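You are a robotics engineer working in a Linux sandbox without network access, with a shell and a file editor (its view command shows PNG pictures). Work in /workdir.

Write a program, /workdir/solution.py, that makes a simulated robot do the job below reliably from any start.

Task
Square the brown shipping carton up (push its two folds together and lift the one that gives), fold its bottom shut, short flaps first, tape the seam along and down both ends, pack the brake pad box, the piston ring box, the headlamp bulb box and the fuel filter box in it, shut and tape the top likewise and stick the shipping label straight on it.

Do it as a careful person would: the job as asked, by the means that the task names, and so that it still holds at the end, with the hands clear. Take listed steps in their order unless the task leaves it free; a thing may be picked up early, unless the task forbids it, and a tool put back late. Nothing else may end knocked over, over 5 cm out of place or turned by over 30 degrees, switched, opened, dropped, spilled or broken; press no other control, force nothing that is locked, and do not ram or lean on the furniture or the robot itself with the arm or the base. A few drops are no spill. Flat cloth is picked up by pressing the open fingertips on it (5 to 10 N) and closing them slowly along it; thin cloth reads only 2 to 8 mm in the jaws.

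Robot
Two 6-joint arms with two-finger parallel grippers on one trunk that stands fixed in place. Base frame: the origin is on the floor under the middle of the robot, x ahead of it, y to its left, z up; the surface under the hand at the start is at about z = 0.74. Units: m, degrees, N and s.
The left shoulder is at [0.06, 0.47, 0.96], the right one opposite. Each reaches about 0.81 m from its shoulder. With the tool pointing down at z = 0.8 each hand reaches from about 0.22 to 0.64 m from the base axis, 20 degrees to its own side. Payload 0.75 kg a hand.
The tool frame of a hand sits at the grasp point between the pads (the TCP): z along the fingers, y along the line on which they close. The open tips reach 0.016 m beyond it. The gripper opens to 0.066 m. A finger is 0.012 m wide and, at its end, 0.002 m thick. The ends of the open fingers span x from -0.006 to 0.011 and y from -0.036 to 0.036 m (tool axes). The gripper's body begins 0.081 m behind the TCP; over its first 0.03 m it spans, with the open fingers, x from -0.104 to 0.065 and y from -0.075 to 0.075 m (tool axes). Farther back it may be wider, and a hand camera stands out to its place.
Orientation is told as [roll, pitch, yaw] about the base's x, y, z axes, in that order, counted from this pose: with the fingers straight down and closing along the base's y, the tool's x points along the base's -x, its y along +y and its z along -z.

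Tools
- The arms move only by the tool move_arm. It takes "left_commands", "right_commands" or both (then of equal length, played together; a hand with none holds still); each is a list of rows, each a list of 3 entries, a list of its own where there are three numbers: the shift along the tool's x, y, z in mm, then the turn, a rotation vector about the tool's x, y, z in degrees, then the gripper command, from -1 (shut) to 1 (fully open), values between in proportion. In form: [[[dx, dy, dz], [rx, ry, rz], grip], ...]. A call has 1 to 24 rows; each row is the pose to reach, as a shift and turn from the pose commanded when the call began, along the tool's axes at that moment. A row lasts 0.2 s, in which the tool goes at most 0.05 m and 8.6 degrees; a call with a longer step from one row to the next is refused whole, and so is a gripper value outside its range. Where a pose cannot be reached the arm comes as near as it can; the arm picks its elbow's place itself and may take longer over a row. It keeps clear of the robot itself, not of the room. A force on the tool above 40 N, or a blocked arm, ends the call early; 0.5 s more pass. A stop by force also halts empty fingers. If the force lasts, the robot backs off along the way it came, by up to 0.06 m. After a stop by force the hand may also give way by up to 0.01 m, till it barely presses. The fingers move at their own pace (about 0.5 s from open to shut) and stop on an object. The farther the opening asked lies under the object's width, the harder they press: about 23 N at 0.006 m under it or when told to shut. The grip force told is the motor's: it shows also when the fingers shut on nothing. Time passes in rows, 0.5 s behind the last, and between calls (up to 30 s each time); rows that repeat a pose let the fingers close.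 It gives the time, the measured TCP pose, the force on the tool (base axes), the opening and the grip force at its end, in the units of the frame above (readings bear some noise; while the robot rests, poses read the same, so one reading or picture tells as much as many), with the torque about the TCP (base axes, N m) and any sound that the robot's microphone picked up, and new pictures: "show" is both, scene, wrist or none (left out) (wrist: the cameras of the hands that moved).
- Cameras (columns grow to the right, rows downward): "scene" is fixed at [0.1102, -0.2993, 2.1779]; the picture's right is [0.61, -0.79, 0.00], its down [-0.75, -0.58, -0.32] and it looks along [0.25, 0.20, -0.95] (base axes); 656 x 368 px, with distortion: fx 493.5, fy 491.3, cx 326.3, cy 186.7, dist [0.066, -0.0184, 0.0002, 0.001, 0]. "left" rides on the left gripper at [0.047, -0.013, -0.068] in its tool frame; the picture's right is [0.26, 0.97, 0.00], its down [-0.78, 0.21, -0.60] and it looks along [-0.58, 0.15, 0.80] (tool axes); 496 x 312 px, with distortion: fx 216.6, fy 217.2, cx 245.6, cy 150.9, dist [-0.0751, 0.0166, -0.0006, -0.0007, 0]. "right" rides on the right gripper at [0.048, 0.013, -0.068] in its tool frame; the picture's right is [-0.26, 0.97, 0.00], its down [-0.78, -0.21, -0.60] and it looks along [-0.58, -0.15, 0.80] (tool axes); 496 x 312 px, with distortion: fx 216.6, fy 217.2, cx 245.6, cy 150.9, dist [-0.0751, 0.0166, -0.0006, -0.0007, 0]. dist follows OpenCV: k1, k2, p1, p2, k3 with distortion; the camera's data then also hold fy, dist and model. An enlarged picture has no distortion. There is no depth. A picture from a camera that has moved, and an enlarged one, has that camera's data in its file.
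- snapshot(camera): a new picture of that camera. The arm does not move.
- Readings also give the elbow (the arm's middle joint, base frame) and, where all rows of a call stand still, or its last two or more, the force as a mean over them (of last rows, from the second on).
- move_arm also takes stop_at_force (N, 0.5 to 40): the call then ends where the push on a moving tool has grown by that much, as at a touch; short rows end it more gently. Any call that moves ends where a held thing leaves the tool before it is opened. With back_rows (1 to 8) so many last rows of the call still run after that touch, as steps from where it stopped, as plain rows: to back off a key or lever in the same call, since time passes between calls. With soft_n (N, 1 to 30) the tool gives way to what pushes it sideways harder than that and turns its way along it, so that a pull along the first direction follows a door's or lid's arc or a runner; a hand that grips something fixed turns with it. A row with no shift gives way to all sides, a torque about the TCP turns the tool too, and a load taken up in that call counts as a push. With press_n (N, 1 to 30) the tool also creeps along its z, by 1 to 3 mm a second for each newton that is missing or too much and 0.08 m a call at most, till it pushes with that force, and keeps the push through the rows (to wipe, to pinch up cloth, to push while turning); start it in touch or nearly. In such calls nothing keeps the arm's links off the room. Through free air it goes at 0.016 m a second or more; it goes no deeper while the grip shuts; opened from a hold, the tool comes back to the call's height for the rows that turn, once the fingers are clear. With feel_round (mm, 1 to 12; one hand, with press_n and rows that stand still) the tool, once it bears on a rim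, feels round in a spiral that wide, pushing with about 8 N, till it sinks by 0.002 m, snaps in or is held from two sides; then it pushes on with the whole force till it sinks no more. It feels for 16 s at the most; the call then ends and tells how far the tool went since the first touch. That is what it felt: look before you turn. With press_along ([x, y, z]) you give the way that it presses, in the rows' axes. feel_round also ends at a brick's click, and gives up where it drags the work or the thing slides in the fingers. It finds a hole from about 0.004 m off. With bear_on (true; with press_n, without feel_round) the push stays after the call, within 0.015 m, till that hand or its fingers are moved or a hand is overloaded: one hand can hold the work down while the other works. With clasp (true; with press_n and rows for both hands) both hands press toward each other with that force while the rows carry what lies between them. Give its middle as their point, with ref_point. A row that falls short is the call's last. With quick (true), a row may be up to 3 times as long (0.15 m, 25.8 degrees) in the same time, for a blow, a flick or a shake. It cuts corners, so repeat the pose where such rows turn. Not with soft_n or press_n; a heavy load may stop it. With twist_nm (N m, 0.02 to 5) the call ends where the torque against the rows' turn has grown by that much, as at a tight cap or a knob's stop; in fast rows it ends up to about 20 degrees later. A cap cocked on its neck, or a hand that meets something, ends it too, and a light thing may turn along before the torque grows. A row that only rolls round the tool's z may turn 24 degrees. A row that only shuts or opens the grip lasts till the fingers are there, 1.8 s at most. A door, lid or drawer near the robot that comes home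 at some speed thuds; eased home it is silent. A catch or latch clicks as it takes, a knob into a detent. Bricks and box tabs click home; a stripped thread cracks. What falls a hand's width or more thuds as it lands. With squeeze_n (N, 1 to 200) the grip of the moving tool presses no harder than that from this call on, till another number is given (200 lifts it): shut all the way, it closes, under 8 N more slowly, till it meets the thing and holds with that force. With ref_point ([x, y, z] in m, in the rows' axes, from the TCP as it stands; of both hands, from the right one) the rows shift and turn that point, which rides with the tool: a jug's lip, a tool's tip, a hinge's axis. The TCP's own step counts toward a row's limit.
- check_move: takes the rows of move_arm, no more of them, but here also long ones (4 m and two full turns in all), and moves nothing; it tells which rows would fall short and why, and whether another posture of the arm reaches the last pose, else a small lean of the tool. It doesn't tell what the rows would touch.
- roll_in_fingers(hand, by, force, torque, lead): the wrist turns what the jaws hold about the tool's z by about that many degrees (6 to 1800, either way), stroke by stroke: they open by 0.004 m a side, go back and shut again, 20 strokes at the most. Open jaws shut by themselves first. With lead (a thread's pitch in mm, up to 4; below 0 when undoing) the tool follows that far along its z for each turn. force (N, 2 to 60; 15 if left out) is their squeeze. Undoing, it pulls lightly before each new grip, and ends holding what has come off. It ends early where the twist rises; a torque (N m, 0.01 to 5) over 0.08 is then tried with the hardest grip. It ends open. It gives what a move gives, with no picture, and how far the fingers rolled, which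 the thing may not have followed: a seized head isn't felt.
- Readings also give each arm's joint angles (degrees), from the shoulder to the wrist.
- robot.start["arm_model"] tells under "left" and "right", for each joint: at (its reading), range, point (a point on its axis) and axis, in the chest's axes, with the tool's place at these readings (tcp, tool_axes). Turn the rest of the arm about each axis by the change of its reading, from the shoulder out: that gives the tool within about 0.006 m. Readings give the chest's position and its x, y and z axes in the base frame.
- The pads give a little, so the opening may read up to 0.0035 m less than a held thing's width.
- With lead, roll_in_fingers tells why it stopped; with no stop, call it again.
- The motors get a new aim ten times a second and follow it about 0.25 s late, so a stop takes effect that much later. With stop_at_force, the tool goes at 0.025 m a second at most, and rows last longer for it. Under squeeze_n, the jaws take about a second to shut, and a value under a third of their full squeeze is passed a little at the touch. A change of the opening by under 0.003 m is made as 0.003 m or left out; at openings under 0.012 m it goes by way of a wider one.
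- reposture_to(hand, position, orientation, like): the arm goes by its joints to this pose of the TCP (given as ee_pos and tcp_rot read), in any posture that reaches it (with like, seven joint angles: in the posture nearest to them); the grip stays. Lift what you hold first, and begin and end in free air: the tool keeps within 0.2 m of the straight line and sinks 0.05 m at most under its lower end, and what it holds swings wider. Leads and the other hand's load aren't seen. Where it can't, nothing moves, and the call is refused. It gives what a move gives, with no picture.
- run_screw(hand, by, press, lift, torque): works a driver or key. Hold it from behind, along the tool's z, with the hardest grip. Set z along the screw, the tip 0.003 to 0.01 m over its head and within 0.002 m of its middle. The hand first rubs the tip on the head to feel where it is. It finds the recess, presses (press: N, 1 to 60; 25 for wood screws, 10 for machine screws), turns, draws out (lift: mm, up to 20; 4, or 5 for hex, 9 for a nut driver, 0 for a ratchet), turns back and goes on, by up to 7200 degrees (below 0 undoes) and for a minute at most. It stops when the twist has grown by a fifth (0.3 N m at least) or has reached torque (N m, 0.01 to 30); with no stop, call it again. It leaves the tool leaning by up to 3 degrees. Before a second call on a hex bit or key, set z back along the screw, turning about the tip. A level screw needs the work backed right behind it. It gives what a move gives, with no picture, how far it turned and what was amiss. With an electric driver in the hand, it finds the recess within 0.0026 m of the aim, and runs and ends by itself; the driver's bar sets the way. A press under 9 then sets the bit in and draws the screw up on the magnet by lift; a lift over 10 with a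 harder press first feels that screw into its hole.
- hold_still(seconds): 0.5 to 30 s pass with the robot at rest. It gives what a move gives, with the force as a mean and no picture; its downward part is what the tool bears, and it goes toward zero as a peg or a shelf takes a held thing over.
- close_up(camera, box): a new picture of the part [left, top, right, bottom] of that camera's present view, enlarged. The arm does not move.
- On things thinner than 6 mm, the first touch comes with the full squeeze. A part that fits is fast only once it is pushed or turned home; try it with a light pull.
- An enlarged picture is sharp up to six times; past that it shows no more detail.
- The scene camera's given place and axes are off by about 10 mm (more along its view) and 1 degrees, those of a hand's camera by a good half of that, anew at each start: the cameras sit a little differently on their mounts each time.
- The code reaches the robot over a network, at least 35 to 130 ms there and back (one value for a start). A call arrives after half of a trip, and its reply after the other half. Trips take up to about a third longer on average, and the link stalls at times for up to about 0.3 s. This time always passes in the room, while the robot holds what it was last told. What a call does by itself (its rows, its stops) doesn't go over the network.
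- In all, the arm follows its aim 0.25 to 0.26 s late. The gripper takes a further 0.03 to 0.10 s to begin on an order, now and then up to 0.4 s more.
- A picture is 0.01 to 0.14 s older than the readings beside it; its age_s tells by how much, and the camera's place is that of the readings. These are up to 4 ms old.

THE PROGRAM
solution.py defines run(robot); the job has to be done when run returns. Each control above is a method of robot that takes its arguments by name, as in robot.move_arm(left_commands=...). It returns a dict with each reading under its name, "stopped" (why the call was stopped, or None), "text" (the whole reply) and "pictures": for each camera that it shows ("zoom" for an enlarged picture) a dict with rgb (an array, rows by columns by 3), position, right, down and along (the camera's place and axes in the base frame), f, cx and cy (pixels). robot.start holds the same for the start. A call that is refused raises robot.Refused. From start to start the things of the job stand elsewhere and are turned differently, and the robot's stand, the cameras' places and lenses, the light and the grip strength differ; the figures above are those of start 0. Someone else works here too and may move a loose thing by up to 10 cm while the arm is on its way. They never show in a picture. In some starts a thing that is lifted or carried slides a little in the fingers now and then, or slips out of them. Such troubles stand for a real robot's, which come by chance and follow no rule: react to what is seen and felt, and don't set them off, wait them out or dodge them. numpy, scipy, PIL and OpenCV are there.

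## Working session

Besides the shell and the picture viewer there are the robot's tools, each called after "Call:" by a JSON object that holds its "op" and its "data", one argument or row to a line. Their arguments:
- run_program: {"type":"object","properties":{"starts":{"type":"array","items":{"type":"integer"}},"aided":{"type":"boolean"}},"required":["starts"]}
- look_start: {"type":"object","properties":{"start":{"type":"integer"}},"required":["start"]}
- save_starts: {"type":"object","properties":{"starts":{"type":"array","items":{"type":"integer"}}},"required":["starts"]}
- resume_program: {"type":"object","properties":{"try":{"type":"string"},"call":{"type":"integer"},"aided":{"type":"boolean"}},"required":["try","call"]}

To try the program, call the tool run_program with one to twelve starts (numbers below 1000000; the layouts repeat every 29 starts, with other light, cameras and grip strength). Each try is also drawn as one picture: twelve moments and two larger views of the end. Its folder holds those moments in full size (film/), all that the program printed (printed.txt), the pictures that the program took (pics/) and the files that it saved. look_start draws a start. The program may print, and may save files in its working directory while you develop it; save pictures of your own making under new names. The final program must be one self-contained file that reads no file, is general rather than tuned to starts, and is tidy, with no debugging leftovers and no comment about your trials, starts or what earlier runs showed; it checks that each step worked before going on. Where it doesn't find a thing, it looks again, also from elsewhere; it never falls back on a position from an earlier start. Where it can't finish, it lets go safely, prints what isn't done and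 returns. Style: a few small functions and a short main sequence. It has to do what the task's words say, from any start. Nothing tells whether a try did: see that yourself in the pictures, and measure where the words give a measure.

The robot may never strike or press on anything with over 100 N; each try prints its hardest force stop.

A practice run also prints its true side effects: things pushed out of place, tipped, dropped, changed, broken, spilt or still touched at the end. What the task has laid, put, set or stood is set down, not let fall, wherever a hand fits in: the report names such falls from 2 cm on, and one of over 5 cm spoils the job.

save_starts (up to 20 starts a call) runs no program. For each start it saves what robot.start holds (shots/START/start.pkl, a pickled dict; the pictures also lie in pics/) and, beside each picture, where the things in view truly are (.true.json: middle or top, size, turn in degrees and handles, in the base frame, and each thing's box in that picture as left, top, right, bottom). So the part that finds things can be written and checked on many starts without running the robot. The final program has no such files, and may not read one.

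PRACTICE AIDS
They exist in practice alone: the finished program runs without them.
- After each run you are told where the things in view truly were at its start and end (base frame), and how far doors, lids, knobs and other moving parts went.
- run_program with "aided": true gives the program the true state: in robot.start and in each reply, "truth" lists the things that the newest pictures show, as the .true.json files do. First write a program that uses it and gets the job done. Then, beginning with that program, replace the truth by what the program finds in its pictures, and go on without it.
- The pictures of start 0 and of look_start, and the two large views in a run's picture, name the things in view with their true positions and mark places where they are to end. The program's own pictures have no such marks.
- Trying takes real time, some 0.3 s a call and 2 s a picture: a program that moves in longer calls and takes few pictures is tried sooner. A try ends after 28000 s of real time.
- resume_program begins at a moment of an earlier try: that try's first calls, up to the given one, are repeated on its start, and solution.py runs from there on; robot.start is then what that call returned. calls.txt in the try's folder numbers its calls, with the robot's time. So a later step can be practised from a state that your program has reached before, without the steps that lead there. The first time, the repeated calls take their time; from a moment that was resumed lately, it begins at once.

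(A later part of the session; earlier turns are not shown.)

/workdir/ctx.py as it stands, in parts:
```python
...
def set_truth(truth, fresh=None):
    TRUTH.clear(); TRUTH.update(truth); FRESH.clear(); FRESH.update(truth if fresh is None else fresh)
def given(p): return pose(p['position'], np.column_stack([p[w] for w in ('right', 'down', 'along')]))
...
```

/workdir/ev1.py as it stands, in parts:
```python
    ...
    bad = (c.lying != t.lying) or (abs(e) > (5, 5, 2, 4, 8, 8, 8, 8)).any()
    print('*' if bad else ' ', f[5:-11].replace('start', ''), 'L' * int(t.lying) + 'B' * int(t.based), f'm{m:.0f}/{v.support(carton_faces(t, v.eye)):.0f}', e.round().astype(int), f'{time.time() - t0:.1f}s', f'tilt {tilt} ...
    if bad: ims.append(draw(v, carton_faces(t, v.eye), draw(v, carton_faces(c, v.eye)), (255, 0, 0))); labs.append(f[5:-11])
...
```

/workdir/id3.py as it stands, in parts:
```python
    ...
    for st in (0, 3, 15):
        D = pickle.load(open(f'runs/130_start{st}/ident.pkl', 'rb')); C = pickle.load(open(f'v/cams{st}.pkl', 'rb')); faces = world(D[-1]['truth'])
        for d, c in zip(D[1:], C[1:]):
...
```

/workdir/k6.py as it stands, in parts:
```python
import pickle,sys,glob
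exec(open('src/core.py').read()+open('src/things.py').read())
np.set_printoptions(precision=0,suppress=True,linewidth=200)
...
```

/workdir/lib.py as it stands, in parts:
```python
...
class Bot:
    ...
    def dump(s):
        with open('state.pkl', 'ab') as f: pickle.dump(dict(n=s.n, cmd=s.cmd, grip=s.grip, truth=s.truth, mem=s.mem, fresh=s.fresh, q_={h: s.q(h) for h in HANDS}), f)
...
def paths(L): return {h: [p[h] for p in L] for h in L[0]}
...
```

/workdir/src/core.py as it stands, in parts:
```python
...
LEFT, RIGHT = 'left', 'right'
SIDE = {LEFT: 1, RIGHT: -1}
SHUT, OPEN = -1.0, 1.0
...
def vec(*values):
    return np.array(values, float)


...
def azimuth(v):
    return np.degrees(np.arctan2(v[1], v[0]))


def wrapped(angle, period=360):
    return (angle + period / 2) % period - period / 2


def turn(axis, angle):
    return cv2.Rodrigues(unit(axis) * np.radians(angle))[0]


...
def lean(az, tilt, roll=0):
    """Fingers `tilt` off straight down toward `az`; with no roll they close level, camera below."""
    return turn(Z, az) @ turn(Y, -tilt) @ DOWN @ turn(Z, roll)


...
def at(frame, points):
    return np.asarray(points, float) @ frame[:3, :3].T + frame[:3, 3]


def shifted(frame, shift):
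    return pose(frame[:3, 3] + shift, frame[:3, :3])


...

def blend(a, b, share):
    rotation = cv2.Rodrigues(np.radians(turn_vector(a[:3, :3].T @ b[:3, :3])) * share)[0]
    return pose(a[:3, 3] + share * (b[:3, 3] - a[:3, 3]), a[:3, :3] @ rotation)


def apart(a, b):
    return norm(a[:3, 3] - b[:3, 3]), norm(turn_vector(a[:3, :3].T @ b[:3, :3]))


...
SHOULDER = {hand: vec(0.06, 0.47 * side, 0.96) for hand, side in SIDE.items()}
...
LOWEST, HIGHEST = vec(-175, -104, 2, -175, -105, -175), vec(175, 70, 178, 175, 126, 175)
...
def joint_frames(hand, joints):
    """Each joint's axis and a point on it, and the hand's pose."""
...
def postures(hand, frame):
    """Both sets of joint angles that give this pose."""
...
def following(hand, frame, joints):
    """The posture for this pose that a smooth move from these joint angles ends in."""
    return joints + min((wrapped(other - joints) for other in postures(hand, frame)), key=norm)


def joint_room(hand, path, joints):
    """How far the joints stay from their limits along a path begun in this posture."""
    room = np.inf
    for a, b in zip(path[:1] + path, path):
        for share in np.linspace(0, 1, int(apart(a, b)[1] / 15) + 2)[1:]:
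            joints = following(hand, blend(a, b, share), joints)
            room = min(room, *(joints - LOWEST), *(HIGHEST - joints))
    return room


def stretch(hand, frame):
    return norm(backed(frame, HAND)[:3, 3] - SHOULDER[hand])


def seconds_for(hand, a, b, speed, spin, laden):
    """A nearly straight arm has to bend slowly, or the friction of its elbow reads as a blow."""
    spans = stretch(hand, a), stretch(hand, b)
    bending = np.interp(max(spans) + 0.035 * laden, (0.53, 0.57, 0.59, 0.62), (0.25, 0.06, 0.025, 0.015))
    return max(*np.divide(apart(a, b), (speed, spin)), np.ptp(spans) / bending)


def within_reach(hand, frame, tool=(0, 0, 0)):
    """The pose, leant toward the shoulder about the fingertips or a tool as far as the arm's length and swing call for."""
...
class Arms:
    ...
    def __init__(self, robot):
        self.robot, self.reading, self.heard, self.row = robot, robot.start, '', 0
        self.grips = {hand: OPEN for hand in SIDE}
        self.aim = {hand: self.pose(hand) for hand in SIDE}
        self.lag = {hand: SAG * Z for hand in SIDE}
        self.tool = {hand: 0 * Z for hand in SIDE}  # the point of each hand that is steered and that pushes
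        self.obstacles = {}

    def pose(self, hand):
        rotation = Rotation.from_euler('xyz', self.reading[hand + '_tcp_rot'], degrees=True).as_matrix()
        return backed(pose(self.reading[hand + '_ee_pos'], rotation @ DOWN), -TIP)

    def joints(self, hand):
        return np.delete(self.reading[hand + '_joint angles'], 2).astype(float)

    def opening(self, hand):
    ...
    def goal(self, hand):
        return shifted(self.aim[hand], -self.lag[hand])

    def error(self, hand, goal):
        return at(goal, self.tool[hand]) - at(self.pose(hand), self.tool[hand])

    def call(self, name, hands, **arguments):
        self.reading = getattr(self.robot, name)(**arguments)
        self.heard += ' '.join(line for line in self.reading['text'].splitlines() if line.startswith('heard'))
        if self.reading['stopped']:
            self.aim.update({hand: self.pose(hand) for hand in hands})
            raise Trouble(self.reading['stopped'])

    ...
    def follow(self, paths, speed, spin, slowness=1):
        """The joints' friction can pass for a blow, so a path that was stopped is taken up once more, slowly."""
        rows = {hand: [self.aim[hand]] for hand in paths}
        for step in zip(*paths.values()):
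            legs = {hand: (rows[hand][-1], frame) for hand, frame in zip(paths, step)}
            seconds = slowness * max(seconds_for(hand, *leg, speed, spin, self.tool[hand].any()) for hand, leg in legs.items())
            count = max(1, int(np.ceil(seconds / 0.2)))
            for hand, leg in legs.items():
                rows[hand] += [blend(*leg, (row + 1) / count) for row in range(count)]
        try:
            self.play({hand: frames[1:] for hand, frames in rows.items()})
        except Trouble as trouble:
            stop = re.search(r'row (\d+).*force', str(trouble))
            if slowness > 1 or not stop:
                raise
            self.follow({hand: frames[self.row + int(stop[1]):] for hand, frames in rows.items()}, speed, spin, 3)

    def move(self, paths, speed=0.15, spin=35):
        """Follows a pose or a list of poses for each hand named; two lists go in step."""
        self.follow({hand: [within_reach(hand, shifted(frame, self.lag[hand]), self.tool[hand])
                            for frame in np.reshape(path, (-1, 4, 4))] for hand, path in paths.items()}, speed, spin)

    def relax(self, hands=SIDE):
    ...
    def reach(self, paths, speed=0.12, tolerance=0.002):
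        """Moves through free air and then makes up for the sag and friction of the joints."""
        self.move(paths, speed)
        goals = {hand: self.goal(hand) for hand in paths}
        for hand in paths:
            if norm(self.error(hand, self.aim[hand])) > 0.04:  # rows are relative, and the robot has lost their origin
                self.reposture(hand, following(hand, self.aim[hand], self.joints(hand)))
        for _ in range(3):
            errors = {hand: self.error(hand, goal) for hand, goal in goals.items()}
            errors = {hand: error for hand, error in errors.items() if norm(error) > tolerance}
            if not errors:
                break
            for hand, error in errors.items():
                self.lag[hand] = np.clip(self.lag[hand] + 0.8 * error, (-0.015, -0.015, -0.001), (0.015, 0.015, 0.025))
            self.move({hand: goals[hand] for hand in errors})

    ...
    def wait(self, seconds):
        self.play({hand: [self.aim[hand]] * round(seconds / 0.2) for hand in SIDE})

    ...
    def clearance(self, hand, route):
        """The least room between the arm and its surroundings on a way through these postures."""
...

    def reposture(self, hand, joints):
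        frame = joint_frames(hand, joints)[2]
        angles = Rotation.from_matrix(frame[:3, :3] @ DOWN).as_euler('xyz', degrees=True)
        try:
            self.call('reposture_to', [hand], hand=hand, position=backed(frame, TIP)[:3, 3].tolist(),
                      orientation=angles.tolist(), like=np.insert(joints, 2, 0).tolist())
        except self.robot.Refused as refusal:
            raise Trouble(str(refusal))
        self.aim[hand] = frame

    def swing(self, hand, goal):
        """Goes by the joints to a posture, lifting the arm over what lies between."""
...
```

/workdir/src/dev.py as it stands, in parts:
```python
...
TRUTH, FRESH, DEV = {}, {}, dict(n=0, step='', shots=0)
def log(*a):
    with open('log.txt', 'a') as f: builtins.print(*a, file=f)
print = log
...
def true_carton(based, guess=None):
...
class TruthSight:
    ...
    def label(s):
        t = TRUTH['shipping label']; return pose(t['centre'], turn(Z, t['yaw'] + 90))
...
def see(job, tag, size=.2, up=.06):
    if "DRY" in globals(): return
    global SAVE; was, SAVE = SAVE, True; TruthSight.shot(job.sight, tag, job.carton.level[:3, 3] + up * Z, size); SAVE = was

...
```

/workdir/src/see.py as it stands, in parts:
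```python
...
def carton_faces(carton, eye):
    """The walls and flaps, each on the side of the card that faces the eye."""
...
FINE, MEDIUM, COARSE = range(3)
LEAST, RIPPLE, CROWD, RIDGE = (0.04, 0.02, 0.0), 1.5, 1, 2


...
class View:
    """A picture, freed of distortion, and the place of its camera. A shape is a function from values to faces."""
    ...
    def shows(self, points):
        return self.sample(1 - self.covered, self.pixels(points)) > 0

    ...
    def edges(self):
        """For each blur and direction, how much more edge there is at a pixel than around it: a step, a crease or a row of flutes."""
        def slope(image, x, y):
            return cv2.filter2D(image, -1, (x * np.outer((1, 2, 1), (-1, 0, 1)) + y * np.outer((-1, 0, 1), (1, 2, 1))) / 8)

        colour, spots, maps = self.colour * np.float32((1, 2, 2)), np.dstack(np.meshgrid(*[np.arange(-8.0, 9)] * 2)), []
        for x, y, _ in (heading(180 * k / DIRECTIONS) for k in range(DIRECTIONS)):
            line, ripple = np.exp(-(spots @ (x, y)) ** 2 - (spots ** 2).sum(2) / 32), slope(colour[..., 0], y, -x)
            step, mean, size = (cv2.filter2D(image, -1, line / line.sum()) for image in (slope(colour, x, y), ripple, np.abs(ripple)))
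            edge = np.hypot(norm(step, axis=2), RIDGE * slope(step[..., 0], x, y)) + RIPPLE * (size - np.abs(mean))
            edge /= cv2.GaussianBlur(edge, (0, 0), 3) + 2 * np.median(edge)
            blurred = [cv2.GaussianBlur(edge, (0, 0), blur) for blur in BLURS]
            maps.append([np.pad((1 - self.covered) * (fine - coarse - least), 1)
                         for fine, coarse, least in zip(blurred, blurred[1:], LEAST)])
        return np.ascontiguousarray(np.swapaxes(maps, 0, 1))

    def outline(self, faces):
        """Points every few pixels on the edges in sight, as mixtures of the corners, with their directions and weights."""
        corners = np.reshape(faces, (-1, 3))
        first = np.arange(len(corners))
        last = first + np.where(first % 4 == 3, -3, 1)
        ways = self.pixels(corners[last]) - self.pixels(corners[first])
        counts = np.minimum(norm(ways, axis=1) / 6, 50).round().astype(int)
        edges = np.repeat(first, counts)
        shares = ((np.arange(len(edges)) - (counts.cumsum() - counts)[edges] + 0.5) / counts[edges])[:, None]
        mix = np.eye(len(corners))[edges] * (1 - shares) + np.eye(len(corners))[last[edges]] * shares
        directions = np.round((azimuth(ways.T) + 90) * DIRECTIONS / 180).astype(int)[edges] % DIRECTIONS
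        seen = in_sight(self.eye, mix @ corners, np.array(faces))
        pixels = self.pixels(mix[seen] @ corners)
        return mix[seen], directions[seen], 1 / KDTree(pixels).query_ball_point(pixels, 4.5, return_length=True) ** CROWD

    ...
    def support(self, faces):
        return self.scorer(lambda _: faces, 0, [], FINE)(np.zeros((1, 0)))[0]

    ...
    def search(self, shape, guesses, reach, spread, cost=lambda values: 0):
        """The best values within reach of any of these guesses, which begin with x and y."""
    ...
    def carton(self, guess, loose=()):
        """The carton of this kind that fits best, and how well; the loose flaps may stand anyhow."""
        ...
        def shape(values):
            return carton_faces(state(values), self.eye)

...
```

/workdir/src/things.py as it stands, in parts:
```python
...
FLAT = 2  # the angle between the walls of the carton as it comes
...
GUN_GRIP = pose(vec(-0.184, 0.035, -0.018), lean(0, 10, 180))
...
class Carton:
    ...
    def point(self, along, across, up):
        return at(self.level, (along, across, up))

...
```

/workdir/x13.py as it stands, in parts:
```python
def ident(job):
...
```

```bash
cd /workdir && cp -r src src_c10 && python3 - <<'EOF'
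p='src/core.py'; s=open(p).read()
s=s.replace('''def joint_room(hand, path, joints):
    """How far the joints stay from their limits along a path begun in this posture."""
    room = np.inf
    for a, b in zip(path[:1] + path, path):
        for share in np.linspace(0, 1, int(apart(a, b)[1] / 15) + 2)[1:]:
            joints = following(hand, blend(a, b, share), joints)
            room = min(room, *(joints - LOWEST), *(HIGHEST - joints))
    return room
''','''def legs(hand, path, joints):
    """For each leg of a path begun in this posture, the postures that it passes."""
    for frame in path:
        start, passed = joint_frames(hand, joints)[2], []
        for share in np.linspace(0, 1, int(apart(start, frame)[1] / 15) + 2)[1:]:
            joints = following(hand, blend(start, frame, share), joints)
            passed.append(joints)
        yield passed


def joint_room(hand, path, joints):
    """How far the joints stay from their limits along a path begun in this posture."""
    passed = np.vstack([*legs(hand, path, joints)])
    return min((passed - LOWEST).min(), (HIGHEST - passed).min())
''')
s=s.replace('''        self.grips = {hand: OPEN for hand in SIDE}
        self.aim = {hand: self.pose(hand) for hand in SIDE}
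''','''        self.grips = {hand: OPEN for hand in SIDE}
        self.offsets = {hand: np.zeros(6) for hand in SIDE}  # by how much the joints truly lie beyond their readings
        self.aim = {hand: self.read_pose(hand) for hand in SIDE}  # the last command, as the readings would give it
''')
s=s.replace('''    def pose(self, hand):
        rotation''','''    def read_pose(self, hand):
        rotation''')
s=s.replace('''        return np.delete(self.reading[hand + '_joint angles'], 2).astype(float)
''','''        return np.delete(self.reading[hand + '_joint angles'], 2) + self.offsets[hand]

    def pose(self, hand):
        return joint_frames(hand, self.joints(hand))[2]

    def aimed_joints(self, hand):
        return following(hand, self.aim[hand], self.joints(hand)) + self.offsets[hand]
''')
s=s.replace("return shifted(self.aim[hand], -self.lag[hand])","return shifted(joint_frames(hand, self.aimed_joints(hand))[2], -self.lag[hand])")
s=s.replace("self.aim.update({hand: self.pose(hand) for hand in hands})","self.aim.update({hand: self.read_pose(hand) for hand in hands})")
s=s.replace('''            legs = {hand: (rows[hand][-1], frame) for hand, frame in zip(paths, step)}
            seconds = slowness * max(seconds_for(hand, *leg, speed, spin, self.tool[hand].any()) for hand, leg in legs.items())
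            count = max(1, int(np.ceil(seconds / 0.2)))
            for hand, leg in legs.items():
''','''            ends = {hand: (rows[hand][-1], frame) for hand, frame in zip(paths, step)}
            seconds = slowness * max(seconds_for(hand, *leg, speed, spin, self.tool[hand].any()) for hand, leg in ends.items())
            count = max(1, int(np.ceil(seconds / 0.2)))
            for hand, leg in ends.items():
''')
s=s.replace('''        self.follow({hand: [within_reach(hand, shifted(frame, self.lag[hand]), self.tool[hand])
                            for frame in np.reshape(path, (-1, 4, 4))] for hand, path in paths.items()}, speed, spin)
''','''        aims = {}
        for hand, path in paths.items():
            path = [within_reach(hand, shifted(frame, self.lag[hand]), self.tool[hand]) for frame in np.reshape(path, (-1, 4, 4))]
            aims[hand] = [joint_frames(hand, passed[-1] - self.offsets[hand])[2] for passed in legs(hand, path, self.joints(hand))]
        self.follow(aims, speed, spin)
''')
s=s.replace('''            if norm(self.error(hand, self.aim[hand])) > 0.04:  # rows are relative, and the robot has lost their origin
                self.reposture(hand, following(hand, self.aim[hand], self.joints(hand)))
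''','''            if apart(self.aim[hand], self.read_pose(hand))[0] > 0.04:  # rows are relative, and the robot has lost their origin
                self.reposture(hand, self.aimed_joints(hand))
''')
s=s.replace('''    def reposture(self, hand, joints):
        frame = joint_frames(hand, joints)[2]
''','''    def reposture(self, hand, joints):
        joints = joints - self.offsets[hand]
        frame = joint_frames(hand, joints)[2]
''')
s=s.replace('''def blend(a, b, share):''','''def nudge(values):
    """A frame from a shift and a rotation vector."""
    return pose(values[:3], cv2.Rodrigues(np.radians(values[3:]))[0])


def blend(a, b, share):''')
open(p,'w').write(s)
p='src/see.py'; s=open(p).read()
s=s.replace("LEAST, RIPPLE, CROWD, RIDGE = (0.04, 0.02, 0.0), 1.5, 1, 2\n","")
s=s.replace("RIDGE * slope(step[..., 0], x, y)) + RIPPLE *","2 * slope(step[..., 0], x, y)) + 1.5 *").replace("BLURS[1:], LEAST","X").replace("blurred[1:], LEAST)","blurred[1:], (0.04, 0.02, 0))").replace(" ** CROWD","")
s+='''
    def sighting(self, carton):
        """Points of the flat carton, in its own frame, and the directions in which the picture shows them."""
        def frame(values):
            return shifted(nudge(vec(0, 0, *values[2:])), carton.point(0, 0, 0) * Z + (*values[:2], 0)) @ pose(0 * Z, turn(Z, carton.az))

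        model = at(inv(carton.level), carton_faces(carton, self.eye))
        best = frame(self.search(lambda values: at(frame(values), model), [vec(carton.x, carton.y, 0, 0, 0, az) for az in (0, -5, 5)],
                                 (0.045, 0.045), (0.005, 0.005, 0.008, 2.5, 2.5, 2)))
        points = self.outline(at(best, model))[0] @ model.reshape(-1, 3)
        points = points[self.shows(at(best, points))][::6]
        local = at(inv(self.frame) @ best, points)
        return points, local[:, :2] / local[:, 2:], self.support(at(best, model))
'''
open(p,'w').write(s)
EOF
cat > t1.py <<'EOF'
exec(open('ctx.py').read())
def fingers(v): v.covered = cv2.dilate(cv2.morphologyEx((v.rgb.max(2) < 50).astype(np.uint8), cv2.MORPH_OPEN, np.ones((7, 7))), np.ones((9, 9)))
for st in sys.argv[1:]:
    D = pickle.load(open(f'runs/130_start{st}/ident.pkl', 'rb')); C = pickle.load(open(f'v/cams{st}.pkl', 'rb')); set_truth(D[-1]['truth']); c = replace(true_carton(False), shear=FLAT)
    out = []
    for d, k in zip(D[1:], C[1:]):
        v = View(d['pic'], given(d['pic'])); fingers(v); t0 = time.time()
        if not v.shows(c.point(0, 0, 0)[None])[0]: continue
        P, uv, m = v.sighting(c)
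        L = at(inv(k['cam']) @ c.level, P); e = (L[:, :2] / L[:, 2:] - uv) * 217
        L = at(inv(k['read']) @ c.level, P); e0 = (L[:, :2] / L[:, 2:] - uv) * 217
        out.append(f'{d["hand"][0]} n{len(P)} m{m:.0f} {np.sqrt((e0**2).mean()):.0f}>{np.sqrt((e**2).mean()):.1f}')
    print(st, f'{time.time() - t0:.1f}s', ' | '.join(out))
EOF
export OMP_NUM_THREADS=1 OPENBLAS_NUM_THREADS=1; python3 t1.py 0 3 & python3 t1.py 15; wait
```

```text
15 0.0s r n52 m17 10>1.9 | r n46 m19 6>0.5 | r n13 m6 8>7.1 | r n49 m16 6>2.1 | r n57 m18 6>1.9 | r n49 m15 6>1.8 | r n53 m15 5>1.1 | r n54 m23 7>1.0 | r n51 m19 10>1.1 | r n20 m8 8>0.7 | r n51 m11 9>2.7 | r n59 m17 5>1.9 | l n60 m16 9>2.1 | l n55 m17 14>0.6 | l n50 m20 9>0.9 | l n52 m15 14>1.4 | l n44 m15 13>1.3 | l n50 m15 10>1.3 | l n34 m13 13>1.2 | l n53 m15 7>1.1 | l n23 m8 17>1.2 | l n55 m20 12>1.6 | l n32 m8 18>1.7 | l n51 m16 13>1.0 | l n18 m7 16>0.8 | l n61 m26 14>0.8 | l n33 m15 13>1.2 | l n59 m19 12>1.0
0 0.0s r n45 m20 10>0.8 | r n50 m22 7>0.9 | r n20 m8 12>1.4 | r n51 m14 2>3.5 | r n55 m21 7>1.2 | r n22 m6 6>0.4 | r n50 m15 5>1.6 | r n52 m19 7>2.8 | r n54 m21 3>3.2 | r n25 m9 6>0.8 | r n49 m15 2>1.5 | r n13 m6 7>1.4 | r n49 m17 4>1.7 | r n53 m15 2>3.8 | l n48 m14 6>0.9 | l n29 m8 7>2.4 | l n52 m18 7>1.1 | l n38 m7 5>4.2 | l n52 m13 5>1.5 | l n30 m9 5>3.7 | l n52 m12 5>2.7 | l n54 m14 5>2.6 | l n52 m15 6>1.2 | l n32 m11 5>1.8 | l n53 m14 7>1.3 | l n21 m6 6>1.6 | l n58 m15 7>2.2 | l n60 m20 7>1.8 | l n58 m18 7>1.0 | l n26 m9 7>2.6 | l n53 m18 5>2.3
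3 0.0s r n50 m12 3>1.2 | r n48 m15 2>0.9 | r n49 m11 3>1.8 | r n47 m15 3>1.2 | r n54 m16 3>1.1 | r n52 m12 2>1.0 | r n52 m15 2>0.5 | r n21 m4 4>0.3 | r n54 m19 3>0.5 | r n54 m17 3>0.8 | r n49 m14 3>1.3 | l n55 m11 11>1.2 | l n26 m9 12>1.4 | l n53 m11 8>2.3 | l n50 m11 7>1.7 | l n45 m17 6>1.1 | l n35 m8 18>1.5 | l n48 m15 9>1.4 | l n50 m11 4>1.4 | l n50 m15 13>1.0 | l n48 m14 8>1.1 | l n33 m9 7>1.7 | l n50 m16 12>1.0 | l n23 m6 10>1.6 | l n56 m16 16>1.9 | l n38 m8 17>2.4 | l n51 m14 8>1.5
```

```bash
cd /workdir && cat > x14.py <<'EOF'
VIEWS = ((-60, 40, -60, .2), (60, 55, 160, .2), (-30, 55, 120, .2), (0, 20, -60, .2), (30, 40, 60, .2), (-30, 40, 0, .26), (60, 55, -160, .2))
def peer(target, rotation, distance): return pose(target - rotation @ vec(-0.4 * distance, 0, distance), rotation)
def collect(job):
    arms, out = job.arms, []
    def snap(hand, tag):
        arms.wait(.4); r = arms.robot.snapshot(camera=hand)
        out.append(dict(hand=hand, tag=tag, pic=r['pictures'][hand], q=arms.joints(hand), pose=arms.read_pose(hand), truth=dict(TRUTH)))
    def zoom(tag, centre, size):
        p = arms.robot.start['pictures']['scene']; d = centre - p['position']; u = vec(d @ p['right'], d @ p['down']) / (d @ p['along']) * p['f'] + (p['cx'], p['cy']); r = size / norm(d) * p['f']; H, W = p['rgb'].shape[:2]
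        z = arms.robot.close_up(camera='scene', box=[int(max(0, u[0] - r)), int(max(0, u[1] - r * .75)), int(min(W, u[0] + r)), int(min(H, u[1] + r * .75))])['pictures']['zoom']
        out.append(dict(hand='scene', tag=tag, pic=z, last=DEV['last'], truth=dict(TRUTH)))
    def go(hand, f):
        q = postures(hand, f)[0]
        if f[2, 3] < .85 or not .25 < stretch(hand, f) < .585 or not .22 < f[0, 3] < .58 or min(*(q - LOWEST), *(HIGHEST - q)) < 6 or abs(q[4]) < 20 or arms.clearance(hand, [q]) < .02: return False
        arms.swing(hand, q); return True
    out.append(dict(hand='scene', tag='whole', pic=arms.robot.snapshot(camera='scene')['pictures']['scene'], last=DEV['last'], truth=dict(TRUTH)))
    goods = np.mean([f[:3, 3] for f in job.goods.values()], 0)
    zoom('carton', job.carton.point(0, 0, 0), .33); zoom('board', vec(.48, -.4, .75), .33); zoom('gun', at(job.gun_home, (-.1, .1, 0)), .25)
    for hand in (RIGHT, LEFT):
        home, s = arms.joints(hand), SIDE[hand]; target = job.carton.point(.06 * s, 0, 0); t0 = arms.reading['time_s']; n = 0
        fs = [peer(target, lean(azimuth(target - SHOULDER[hand]) + s * az, tilt, s * roll), d) for az, tilt, roll, d in sorted(VIEWS, key=lambda v: v[2] - v[0])]
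        for f in fs:
            if go(hand, f): snap(hand, 'cal'); n += 1
        log(hand, n, 'views', arms.reading['time_s'] - t0)
        if hand == RIGHT:
            if go(hand, within_reach(hand, peer(goods, lean(0, 0), .24))): snap(hand, 'goods')
            for k, b in job.goods.items():
                az = wrapped(azimuth(b[:3, 0]), 180)
                if go(hand, within_reach(hand, peer(b[:3, 3], lean(az, 0), .13))): snap(hand, k)
        else:
            if go(hand, within_reach(hand, peer(job.label[:3, 3], lean(0, 30, -90), .13))): snap(hand, 'label')
            if go(hand, within_reach(hand, peer(job.label[:3, 3], lean(0, 30, 0), .13))): snap(hand, 'label')
            if go(hand, shifted(job.gun_home @ GUN_GRIP, .12 * Z)): snap(hand, 'gun')
            if go(hand, within_reach(hand, peer(at(job.gun_home, (-.17, .04, 0)), lean(0, 0), .2))): snap(hand, 'gun')
        arms.swing(hand, home)
    pickle.dump(out, open('data.pkl', 'wb'))
STEPS = (survey, collect)
EOF
./b.py -x x14.py
```

```text
(no output)
```

Call:
{"op": "run_program", "data": {
  "starts": [5,13,28,37,52,60],
  "aided": true
}}

```text
start 5: the program ran to its end; ended at 187 s after 94 calls; force stops 0; side effects: none; picture: runs/131_start5/film.png
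truly, at the start (base frame, m): brake pad box middle [0.373, -0.493, 0.764], turned 89.0 degrees; brown shipping carton inside top [0.421, 0.065, 0.828], turned -85.0 degrees; piston ring box middle [0.473, -0.488, 0.76], turned 96.0 degrees; headlamp bulb box middle [0.365, -0.343, 0.769], turned 94.0 degrees; fuel filter box middle [0.465, -0.338, 0.768], turned 91.0 degrees; shipping label middle [0.499, 0.465, 0.824], turned -87.0 degrees; brown shipping carton left bottom flap middle [0.373, 0.096, 0.749], turned to 0.0 degrees (shut 90.0, open 0.0); brown shipping carton front bottom flap middle [0.372, 0.061, 0.742], turned to 0.0 degrees (shut 90.0, open 0.0); brown shipping carton right bottom flap middle [0.393, -0.143, 0.745], turned to -0.0 degrees (shut 90.0, open 0.0); brown shipping carton back bottom flap middle [0.386, -0.109, 0.752], turned to 0.0 degrees (shut 90.0, open 0.0); brown shipping carton left wall middle [0.463, 0.103, 0.749], turned to 2.0 degrees (shut 90.0, open 0.0); brown shipping carton right wall middle [0.482, -0.136, 0.745], turned to 2.0 degrees (shut 90.0, open 0.0); brown shipping carton back wall middle [0.48, -0.101, 0.752], turned to 178.0 degrees (shut 90.0, open 0.0); brown shipping carton left top flap middle [0.552, 0.111, 0.749], turned to 0.0 degrees (shut 90.0, open 0.0); spares board middle [0.418, -0.406, 0.75], turned 3.0 degrees; red tape gun middle [0.445, 0.315, 0.778], turned 3.0 degrees
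truly, at the end (base frame, m): brown shipping carton middle [0.466, 0.068, 0.742], turned -85.0 degrees; brake pad box middle [0.373, -0.493, 0.764], turned 89.0 degrees; brown shipping carton inside top [0.421, 0.065, 0.828], turned -85.0 degrees; piston ring box middle [0.473, -0.488, 0.76], turned 96.0 degrees; headlamp bulb box middle [0.365, -0.343, 0.769], turned 94.0 degrees; fuel filter box middle [0.465, -0.338, 0.768], turned 91.0 degrees; shipping label middle [0.499, 0.465, 0.824], turned -87.0 degrees; brown shipping carton left bottom flap middle [0.373, 0.096, 0.749], turned to 0.0 degrees (shut 90.0, open 0.0); brown shipping carton front bottom flap middle [0.372, 0.061, 0.742], turned to 0.0 degrees (shut 90.0, open 0.0); brown shipping carton left wall middle [0.463, 0.103, 0.749], turned to 2.0 degrees (shut 90.0, open 0.0); brown shipping carton back bottom flap middle [0.386, -0.109, 0.752], turned to 0.0 degrees (shut 90.0, open 0.0); brown shipping carton left top flap middle [0.552, 0.111, 0.749], turned to 0.0 degrees (shut 90.0, open 0.0); red tape gun middle [0.445, 0.315, 0.778], turned 3.0 degrees; brown shipping carton front top flap middle [0.559, 0.076, 0.742], turned to 0.0 degrees (shut 90.0, open 0.0); brown shipping carton back wall middle [0.48, -0.101, 0.752], turned to 178.0 degrees (shut 90.0, open 0.0); brown shipping carton right bottom flap middle [0.393, -0.143, 0.745], turned to -0.0 degrees (shut 90.0, open 0.0)
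truly, parts that move: brown shipping carton left bottom flap turns from 90 (shut) to 0 (open) degrees: 0 at the start, 0 to 0 on the way, 0 at the end; brown shipping carton front bottom flap turns from 90 (shut) to 0 (open) degrees: 0 at the start, 0 to 0 on the way, 0 at the end; brown shipping carton right bottom flap turns from 90 (shut) to 0 (open) degrees: -0 at the start, -0 to -0 on the way, -0 at the end; brown shipping carton back bottom flap turns from 90 (shut) to 0 (open) degrees: 0 at the start, 0 to 0 on the way, 0 at the end; brown shipping carton left wall turns from 90 (shut) to 0 (open) degrees: 2 at the start, 2 to 2 on the way, 2 at the end; brown shipping carton right wall turns from 90 (shut) to 0 (open) degrees: 2 at the start, 2 to 2 on the way, 2 at the end; brown shipping carton back wall turns from 90 (shut) to 0 (open) degrees: 178 at the start, 178 to 178 on the way, 178 at the end; brown shipping carton left top flap turns from 90 (shut) to 0 (open) degrees: 0 at the start, 0 to 0 on the way, 0 at the end

start 13: the program ran to its end; ended at 181 s after 90 calls; force stops 0; side effects: none; picture: runs/131_start13/film.png
truly, at the start (base frame, m): brake pad box middle [0.389, -0.589, 0.764], turned 86.0 degrees; brown shipping carton inside top [0.358, -0.017, 0.828], turned -90.0 degrees; piston ring box middle [0.489, -0.589, 0.76], turned 93.0 degrees; headlamp bulb box middle [0.39, -0.439, 0.769], turned 91.0 degrees; fuel filter box middle [0.49, -0.439, 0.768], turned 88.0 degrees; shipping label middle [0.499, 0.373, 0.824], turned -90.0 degrees; brown shipping carton left bottom flap middle [0.313, 0.018, 0.749], turned to 0.0 degrees (shut 90.0, open 0.0); brown shipping carton left wall middle [0.403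, 0.018, 0.749], turned to 2.0 degrees (shut 90.0, open 0.0); brown shipping carton front bottom flap middle [0.309, -0.017, 0.742], turned to 0.0 degrees (shut 90.0, open 0.0); brown shipping carton left top flap middle [0.493, 0.018, 0.749], turned to 0.0 degrees (shut 90.0, open 0.0); brown shipping carton front top flap middle [0.497, -0.017, 0.742], turned to 0.0 degrees (shut 90.0, open 0.0); brown shipping carton back bottom flap middle [0.309, -0.187, 0.752], turned to 0.0 degrees (shut 90.0, open 0.0); brown shipping carton back wall middle [0.403, -0.187, 0.752], turned to 178.0 degrees (shut 90.0, open 0.0); spares board middle [0.44, -0.504, 0.75], turned 0.0 degrees; red tape gun middle [0.438, 0.226, 0.778], turned 0.0 degrees; brown shipping carton right wall middle [0.403, -0.222, 0.745], turned to 2.0 degrees (shut 90.0, open 0.0)
truly, at the end (base frame, m): brown shipping carton middle [0.403, -0.017, 0.742], turned -90.0 degrees; brake pad box middle [0.389, -0.589, 0.764], turned 86.0 degrees; brown shipping carton inside top [0.358, -0.017, 0.828], turned -90.0 degrees; piston ring box middle [0.489, -0.589, 0.76], turned 93.0 degrees; headlamp bulb box middle [0.39, -0.439, 0.769], turned 91.0 degrees; fuel filter box middle [0.49, -0.439, 0.768], turned 88.0 degrees; shipping label middle [0.499, 0.373, 0.824], turned -90.0 degrees; spares board middle [0.44, -0.504, 0.75], turned 0.0 degrees; orange work t-shirt middle [0.482, -0.893, 0.788], its own corners (two of the hem, then the upper outer ends) [[0.481, -0.765, 0.754], [0.507, -0.901, 0.746], [0.36, -0.79, 0.745], [0.547, -0.814, 0.745]], the middle of its top edge [0.453, -1.022, 0.749], 13% lying open; laundry basket middle [0.465, -0.895, 0.782], turned -90.0 degrees
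truly, parts that move: brown shipping carton left bottom flap turns from 90 (shut) to 0 (open) degrees: 0 at the start, 0 to 0 on the way, 0 at the end; brown shipping carton left wall turns from 90 (shut) to 0 (open) degrees: 2 at the start, 2 to 2 on the way, 2 at the end; brown shipping carton front bottom flap turns from 90 (shut) to 0 (open) degrees: 0 at the start, 0 to 0 on the way, 0 at the end; brown shipping carton left top flap turns from 90 (shut) to 0 (open) degrees: 0 at the start, 0 to 0 on the way, 0 at the end; brown shipping carton front top flap turns from 90 (shut) to 0 (open) degrees: 0 at the start, 0 to 0 on the way, 0 at the end; brown shipping carton back bottom flap turns from 90 (shut) to 0 (open) degrees: 0 at the start, 0 to 0 on the way, 0 at the end; brown shipping carton back wall turns from 90 (shut) to 0 (open) degrees: 178 at the start, 178 to 178 on the way, 178 at the end; brown shipping carton right wall turns from 90 (shut) to 0 (open) degrees: 2 at the start, 2 to 2 on the way, 2 at the end

start 28: the program ran to its end; ended at 152 s after 83 calls; force stops 0; side effects: none; picture: runs/131_start28/film.png
truly, at the start (base frame, m): brake pad box middle [0.443, -0.271, 0.764], turned 13.0 degrees; brown shipping carton inside top [0.452, 0.163, 0.828], turned -98.0 degrees; piston ring box middle [0.472, -0.367, 0.76], turned 20.0 degrees; headlamp bulb box middle [0.587, -0.227, 0.769], turned 18.0 degrees; fuel filter box middle [0.616, -0.323, 0.768], turned 15.0 degrees; shipping label middle [0.605, 0.556, 0.824], turned -95.0 degrees; brown shipping carton front bottom flap middle [0.403, 0.171, 0.742], turned to 0.0 degrees (shut 90.0, open 0.0); brown shipping carton left bottom flap middle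 [0.412, 0.205, 0.749], turned to 0.0 degrees (shut 90.0, open 0.0); brown shipping carton back bottom flap middle [0.378, 0.003, 0.752], turned to 0.0 degrees (shut 90.0, open 0.0); brown shipping carton left wall middle [0.501, 0.192, 0.749], turned to 2.0 degrees (shut 90.0, open 0.0); brown shipping carton back wall middle [0.471, -0.011, 0.752], turned to 178.0 degrees (shut 90.0, open 0.0); brown shipping carton left top flap middle [0.59, 0.178, 0.749], turned to 0.0 degrees (shut 90.0, open 0.0); brown shipping carton front top flap middle [0.589, 0.143, 0.742], turned to 0.0 degrees (shut 90.0, open 0.0); brown shipping carton back top flap middle [0.564, -0.025, 0.752], turned to 0.0 degrees (shut 90.0, open 0.0); red tape gun middle [0.532, 0.415, 0.778], turned -5.0 degrees
truly, at the end (base frame, m): brown shipping carton middle [0.496, 0.157, 0.742], turned -98.0 degrees; brake pad box middle [0.443, -0.271, 0.764], turned 13.0 degrees; brown shipping carton inside top [0.452, 0.163, 0.828], turned -98.0 degrees; piston ring box middle [0.472, -0.367, 0.76], turned 20.0 degrees; headlamp bulb box middle [0.587, -0.227, 0.769], turned 18.0 degrees; fuel filter box middle [0.616, -0.323, 0.768], turned 15.0 degrees; shipping label middle [0.605, 0.556, 0.824], turned -95.0 degrees
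truly, parts that move: brown shipping carton front bottom flap turns from 90 (shut) to 0 (open) degrees: 0 at the start, 0 to 0 on the way, 0 at the end; brown shipping carton left bottom flap turns from 90 (shut) to 0 (open) degrees: 0 at the start, 0 to 0 on the way, 0 at the end; brown shipping carton back bottom flap turns from 90 (shut) to 0 (open) degrees: 0 at the start, 0 to 0 on the way, 0 at the end; brown shipping carton left wall turns from 90 (shut) to 0 (open) degrees: 2 at the start, 2 to 2 on the way, 2 at the end; brown shipping carton back wall turns from 90 (shut) to 0 (open) degrees: 178 at the start, 178 to 178 on the way, 178 at the end; brown shipping carton left top flap turns from 90 (shut) to 0 (open) degrees: 0 at the start, 0 to 0 on the way, 0 at the end; brown shipping carton front top flap turns from 90 (shut) to 0 (open) degrees: 0 at the start, 0 to 0 on the way, 0 at the end; brown shipping carton back top flap turns from 90 (shut) to 0 (open) degrees: 0 at the start, 0 to 0 on the way, 0 at the end

start 37: the program ran to its end; ended at 172 s after 94 calls; force stops 0; side effects: none; picture: runs/131_start37/film.png
truly, at the start (base frame, m): brake pad box middle [0.626, -0.402, 0.764], turned -176.0 degrees; brown shipping carton inside top [0.43, 0.08, 0.828], turned -91.0 degrees; piston ring box middle [0.613, -0.303, 0.76], turned -169.0 degrees; headlamp bulb box middle [0.477, -0.422, 0.769], turned -171.0 degrees; fuel filter box middle [0.464, -0.323, 0.768], turned -174.0 degrees; shipping label middle [0.588, 0.519, 0.824], turned -91.0 degrees; brown shipping carton back bottom flap middle [0.379, -0.089, 0.752], turned to 0.0 degrees (shut 90.0, open 0.0); brown shipping carton back wall middle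 [0.472, -0.09, 0.752], turned to 178.0 degrees (shut 90.0, open 0.0); brown shipping carton left bottom flap middle [0.385, 0.116, 0.749], turned to 0.0 degrees (shut 90.0, open 0.0); brown shipping carton front bottom flap middle [0.381, 0.081, 0.742], turned to 0.0 degrees (shut 90.0, open 0.0); brown shipping carton back top flap middle [0.566, -0.092, 0.752], turned to 0.0 degrees (shut 90.0, open 0.0); brown shipping carton left wall middle [0.475, 0.115, 0.749], turned to 2.0 degrees (shut 90.0, open 0.0); spares board middle [0.535, -0.364, 0.75], turned 98.0 degrees; brown shipping carton left top flap middle [0.565, 0.113, 0.749], turned to 0.0 degrees (shut 90.0, open 0.0); brown shipping carton front top flap middle [0.569, 0.078, 0.742], turned to 0.0 degrees (shut 90.0, open 0.0)
truly, at the end (base frame, m): brown shipping carton middle [0.475, 0.08, 0.742], turned -91.0 degrees; brake pad box middle [0.626, -0.402, 0.764], turned -176.0 degrees; brown shipping carton inside top [0.43, 0.08, 0.828], turned -91.0 degrees; piston ring box middle [0.613, -0.303, 0.76], turned -169.0 degrees; headlamp bulb box middle [0.477, -0.422, 0.769], turned -171.0 degrees; fuel filter box middle [0.464, -0.323, 0.768], turned -174.0 degrees; shipping label middle [0.588, 0.519, 0.824], turned -91.0 degrees; brown shipping carton back bottom flap middle [0.379, -0.089, 0.752], turned to 0.0 degrees (shut 90.0, open 0.0); brown shipping carton back wall middle [0.472, -0.09, 0.752], turned to 178.0 degrees (shut 90.0, open 0.0)
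truly, parts that move: brown shipping carton back bottom flap turns from 90 (shut) to 0 (open) degrees: 0 at the start, 0 to 0 on the way, 0 at the end; brown shipping carton back wall turns from 90 (shut) to 0 (open) degrees: 178 at the start, 178 to 178 on the way, 178 at the end; brown shipping carton left bottom flap turns from 90 (shut) to 0 (open) degrees: 0 at the start, 0 to 0 on the way, 0 at the end; brown shipping carton front bottom flap turns from 90 (shut) to 0 (open) degrees: 0 at the start, 0 to 0 on the way, 0 at the end; brown shipping carton back top flap turns from 90 (shut) to 0 (open) degrees: 0 at the start, 0 to 0 on the way, 0 at the end; brown shipping carton left wall turns from 90 (shut) to 0 (open) degrees: 2 at the start, 2 to 2 on the way, 2 at the end; brown shipping carton left top flap turns from 90 (shut) to 0 (open) degrees: 0 at the start, 0 to 0 on the way, 0 at the end; brown shipping carton front top flap turns from 90 (shut) to 0 (open) degrees: 0 at the start, 0 to 0 on the way, 0 at the end

start 52: the program ran to its end; ended at 165 s after 88 calls; force stops 0; side effects: none; picture: runs/131_start52/film.png
truly, at the start (base frame, m): brake pad box middle [0.351, -0.218, 0.764], turned -3.0 degrees; brown shipping carton inside top [0.329, 0.138, 0.828], turned -69.0 degrees; piston ring box middle [0.352, -0.318, 0.76], turned 4.0 degrees; headlamp bulb box middle [0.501, -0.216, 0.769], turned 2.0 degrees; fuel filter box middle [0.502, -0.316, 0.768], turned -1.0 degrees; shipping label middle [0.493, 0.557, 0.824], turned -90.0 degrees; brown shipping carton back bottom flap middle [0.344, -0.039, 0.752], turned to 0.0 degrees (shut 90.0, open 0.0); brown shipping carton left wall middle [0.359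, 0.186, 0.749], turned to 2.0 degrees (shut 90.0, open 0.0); brown shipping carton back wall middle [0.431, -0.005, 0.752], turned to 178.0 degrees (shut 90.0, open 0.0); brown shipping carton left top flap middle [0.443, 0.218, 0.749], turned to 0.0 degrees (shut 90.0, open 0.0); brown shipping carton left bottom flap middle [0.275, 0.155, 0.749], turned to 0.0 degrees (shut 90.0, open 0.0); brown shipping carton front top flap middle [0.459, 0.187, 0.742], turned to 0.0 degrees (shut 90.0, open 0.0); brown shipping carton front bottom flap middle [0.283, 0.12, 0.742], turned to 0.0 degrees (shut 90.0, open 0.0); spares board middle [0.436, -0.267, 0.75], turned -89.0 degrees; red tape gun middle [0.433, 0.41, 0.778], turned 0.0 degrees; brown shipping carton back top flap middle [0.519, 0.028, 0.752], turned to 0.0 degrees (shut 90.0, open 0.0)
truly, at the end (base frame, m): brown shipping carton middle [0.371, 0.154, 0.742], turned -69.0 degrees; brake pad box middle [0.351, -0.218, 0.764], turned -3.0 degrees; brown shipping carton inside top [0.329, 0.138, 0.828], turned -69.0 degrees; piston ring box middle [0.352, -0.318, 0.76], turned 4.0 degrees; headlamp bulb box middle [0.501, -0.216, 0.769], turned 2.0 degrees; fuel filter box middle [0.502, -0.316, 0.768], turned -1.0 degrees; shipping label middle [0.493, 0.557, 0.824], turned -90.0 degrees; red tape gun middle [0.433, 0.41, 0.778], turned 0.0 degrees; tape board middle [0.434, 0.474, 0.75], turned -90.0 degrees; label feeder middle [0.519, 0.557, 0.786], turned -90.0 degrees; brown shipping carton left top flap middle [0.443, 0.218, 0.749], turned to 0.0 degrees (shut 90.0, open 0.0); brown shipping carton left wall middle [0.359, 0.186, 0.749], turned to 2.0 degrees (shut 90.0, open 0.0); brown shipping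 carton front top flap middle [0.459, 0.187, 0.742], turned to 0.0 degrees (shut 90.0, open 0.0)
truly, parts that move: brown shipping carton back bottom flap turns from 90 (shut) to 0 (open) degrees: 0 at the start, 0 to 0 on the way, 0 at the end; brown shipping carton left wall turns from 90 (shut) to 0 (open) degrees: 2 at the start, 2 to 2 on the way, 2 at the end; brown shipping carton back wall turns from 90 (shut) to 0 (open) degrees: 178 at the start, 178 to 178 on the way, 178 at the end; brown shipping carton left top flap turns from 90 (shut) to 0 (open) degrees: 0 at the start, 0 to 0 on the way, 0 at the end; brown shipping carton left bottom flap turns from 90 (shut) to 0 (open) degrees: 0 at the start, 0 to 0 on the way, 0 at the end; brown shipping carton front top flap turns from 90 (shut) to 0 (open) degrees: 0 at the start, 0 to 0 on the way, 0 at the end; brown shipping carton front bottom flap turns from 90 (shut) to 0 (open) degrees: 0 at the start, 0 to 0 on the way, 0 at the end; brown shipping carton back top flap turns from 90 (shut) to 0 (open) degrees: 0 at the start, 0 to 0 on the way, 0 at the end

start 60: the program ran to its end; ended at 168 s after 90 calls; force stops 0; side effects: none; picture: runs/131_start60/film.png
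truly, at the start (base frame, m): brake pad box middle [0.516, -0.458, 0.764], turned 172.0 degrees; brown shipping carton inside top [0.402, 0.001, 0.828], turned -95.0 degrees; piston ring box middle [0.523, -0.358, 0.76], turned 179.0 degrees; headlamp bulb box middle [0.366, -0.447, 0.769], turned 177.0 degrees; fuel filter box middle [0.374, -0.347, 0.768], turned 174.0 degrees; shipping label middle [0.496, 0.459, 0.824], turned -93.0 degrees; brown shipping carton left bottom flap middle [0.36, 0.04, 0.749], turned to 0.0 degrees (shut 90.0, open 0.0); brown shipping carton front bottom flap middle [0.353, 0.005, 0.742], turned to 0.0 degrees (shut 90.0, open 0.0); brown shipping carton left wall middle [0.449, 0.032, 0.749], turned to 2.0 degrees (shut 90.0, open 0.0); brown shipping carton left top flap middle [0.539, 0.025, 0.749], turned to 0.0 degrees (shut 90.0, open 0.0); brown shipping carton back bottom flap middle [0.339, -0.164, 0.752], turned to 0.0 degrees (shut 90.0, open 0.0); brown shipping carton front top flap middle [0.54, -0.011, 0.742], turned to 0.0 degrees (shut 90.0, open 0.0); spares board middle [0.435, -0.402, 0.75], turned 86.0 degrees; brown shipping carton right bottom flap middle [0.34, -0.2, 0.745], turned to -0.0 degrees (shut 90.0, open 0.0); brown shipping carton back wall middle [0.432, -0.172, 0.752], turned to 178.0 degrees (shut 90.0, open 0.0); red tape gun middle [0.427, 0.316, 0.778], turned -3.0 degrees
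truly, at the end (base frame, m): brown shipping carton middle [0.446, -0.003, 0.742], turned -95.0 degrees; brake pad box middle [0.516, -0.458, 0.764], turned 172.0 degrees; brown shipping carton inside top [0.402, 0.001, 0.828], turned -95.0 degrees; piston ring box middle [0.523, -0.358, 0.76], turned 179.0 degrees; headlamp bulb box middle [0.366, -0.447, 0.769], turned 177.0 degrees; fuel filter box middle [0.374, -0.347, 0.768], turned 174.0 degrees; shipping label middle [0.496, 0.459, 0.824], turned -93.0 degrees; spares board middle [0.435, -0.402, 0.75], turned 86.0 degrees
truly, parts that move: brown shipping carton left bottom flap turns from 90 (shut) to 0 (open) degrees: 0 at the start, 0 to 0 on the way, 0 at the end; brown shipping carton front bottom flap turns from 90 (shut) to 0 (open) degrees: 0 at the start, 0 to 0 on the way, 0 at the end; brown shipping carton left wall turns from 90 (shut) to 0 (open) degrees: 2 at the start, 2 to 2 on the way, 2 at the end; brown shipping carton left top flap turns from 90 (shut) to 0 (open) degrees: 0 at the start, 0 to 0 on the way, 0 at the end; brown shipping carton back bottom flap turns from 90 (shut) to 0 (open) degrees: 0 at the start, 0 to 0 on the way, 0 at the end; brown shipping carton front top flap turns from 90 (shut) to 0 (open) degrees: 0 at the start, 0 to 0 on the way, 0 at the end; brown shipping carton right bottom flap turns from 90 (shut) to 0 (open) degrees: -0 at the start, -0 to -0 on the way, -0 at the end; brown shipping carton back wall turns from 90 (shut) to 0 (open) degrees: 178 at the start, 178 to 178 on the way, 178 at the end
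```

```bash
cd /workdir && grep -h views runs/131*/log.txt | tr '\n' ' '; cat > t2.py <<'EOF'
exec(open('ctx.py').read())
D = pickle.load(open(f'runs/131_start{sys.argv[1]}/data.pkl', 'rb'))
montage([d['pic']['rgb'] for d in D], 5, 'v/a.png', (396, 250), [d['hand'][0] + ' ' + d['tag'] for d in D])
EOF
python3 t2.py 37
```

```text
right 5 views 45.6 left 7 views 60.900000000000006 right 6 views 46.9 left 7 views 59.39999999999999 right 7 views 57.6 left 7 views 60.400000000000006 right 7 views 64.19999999999999 left 7 views 57.39999999999999 right 7 views 62.8 left 5 views 43.70000000000002 right 6 views 49.1 left 7 views 61.400000000000006 
```

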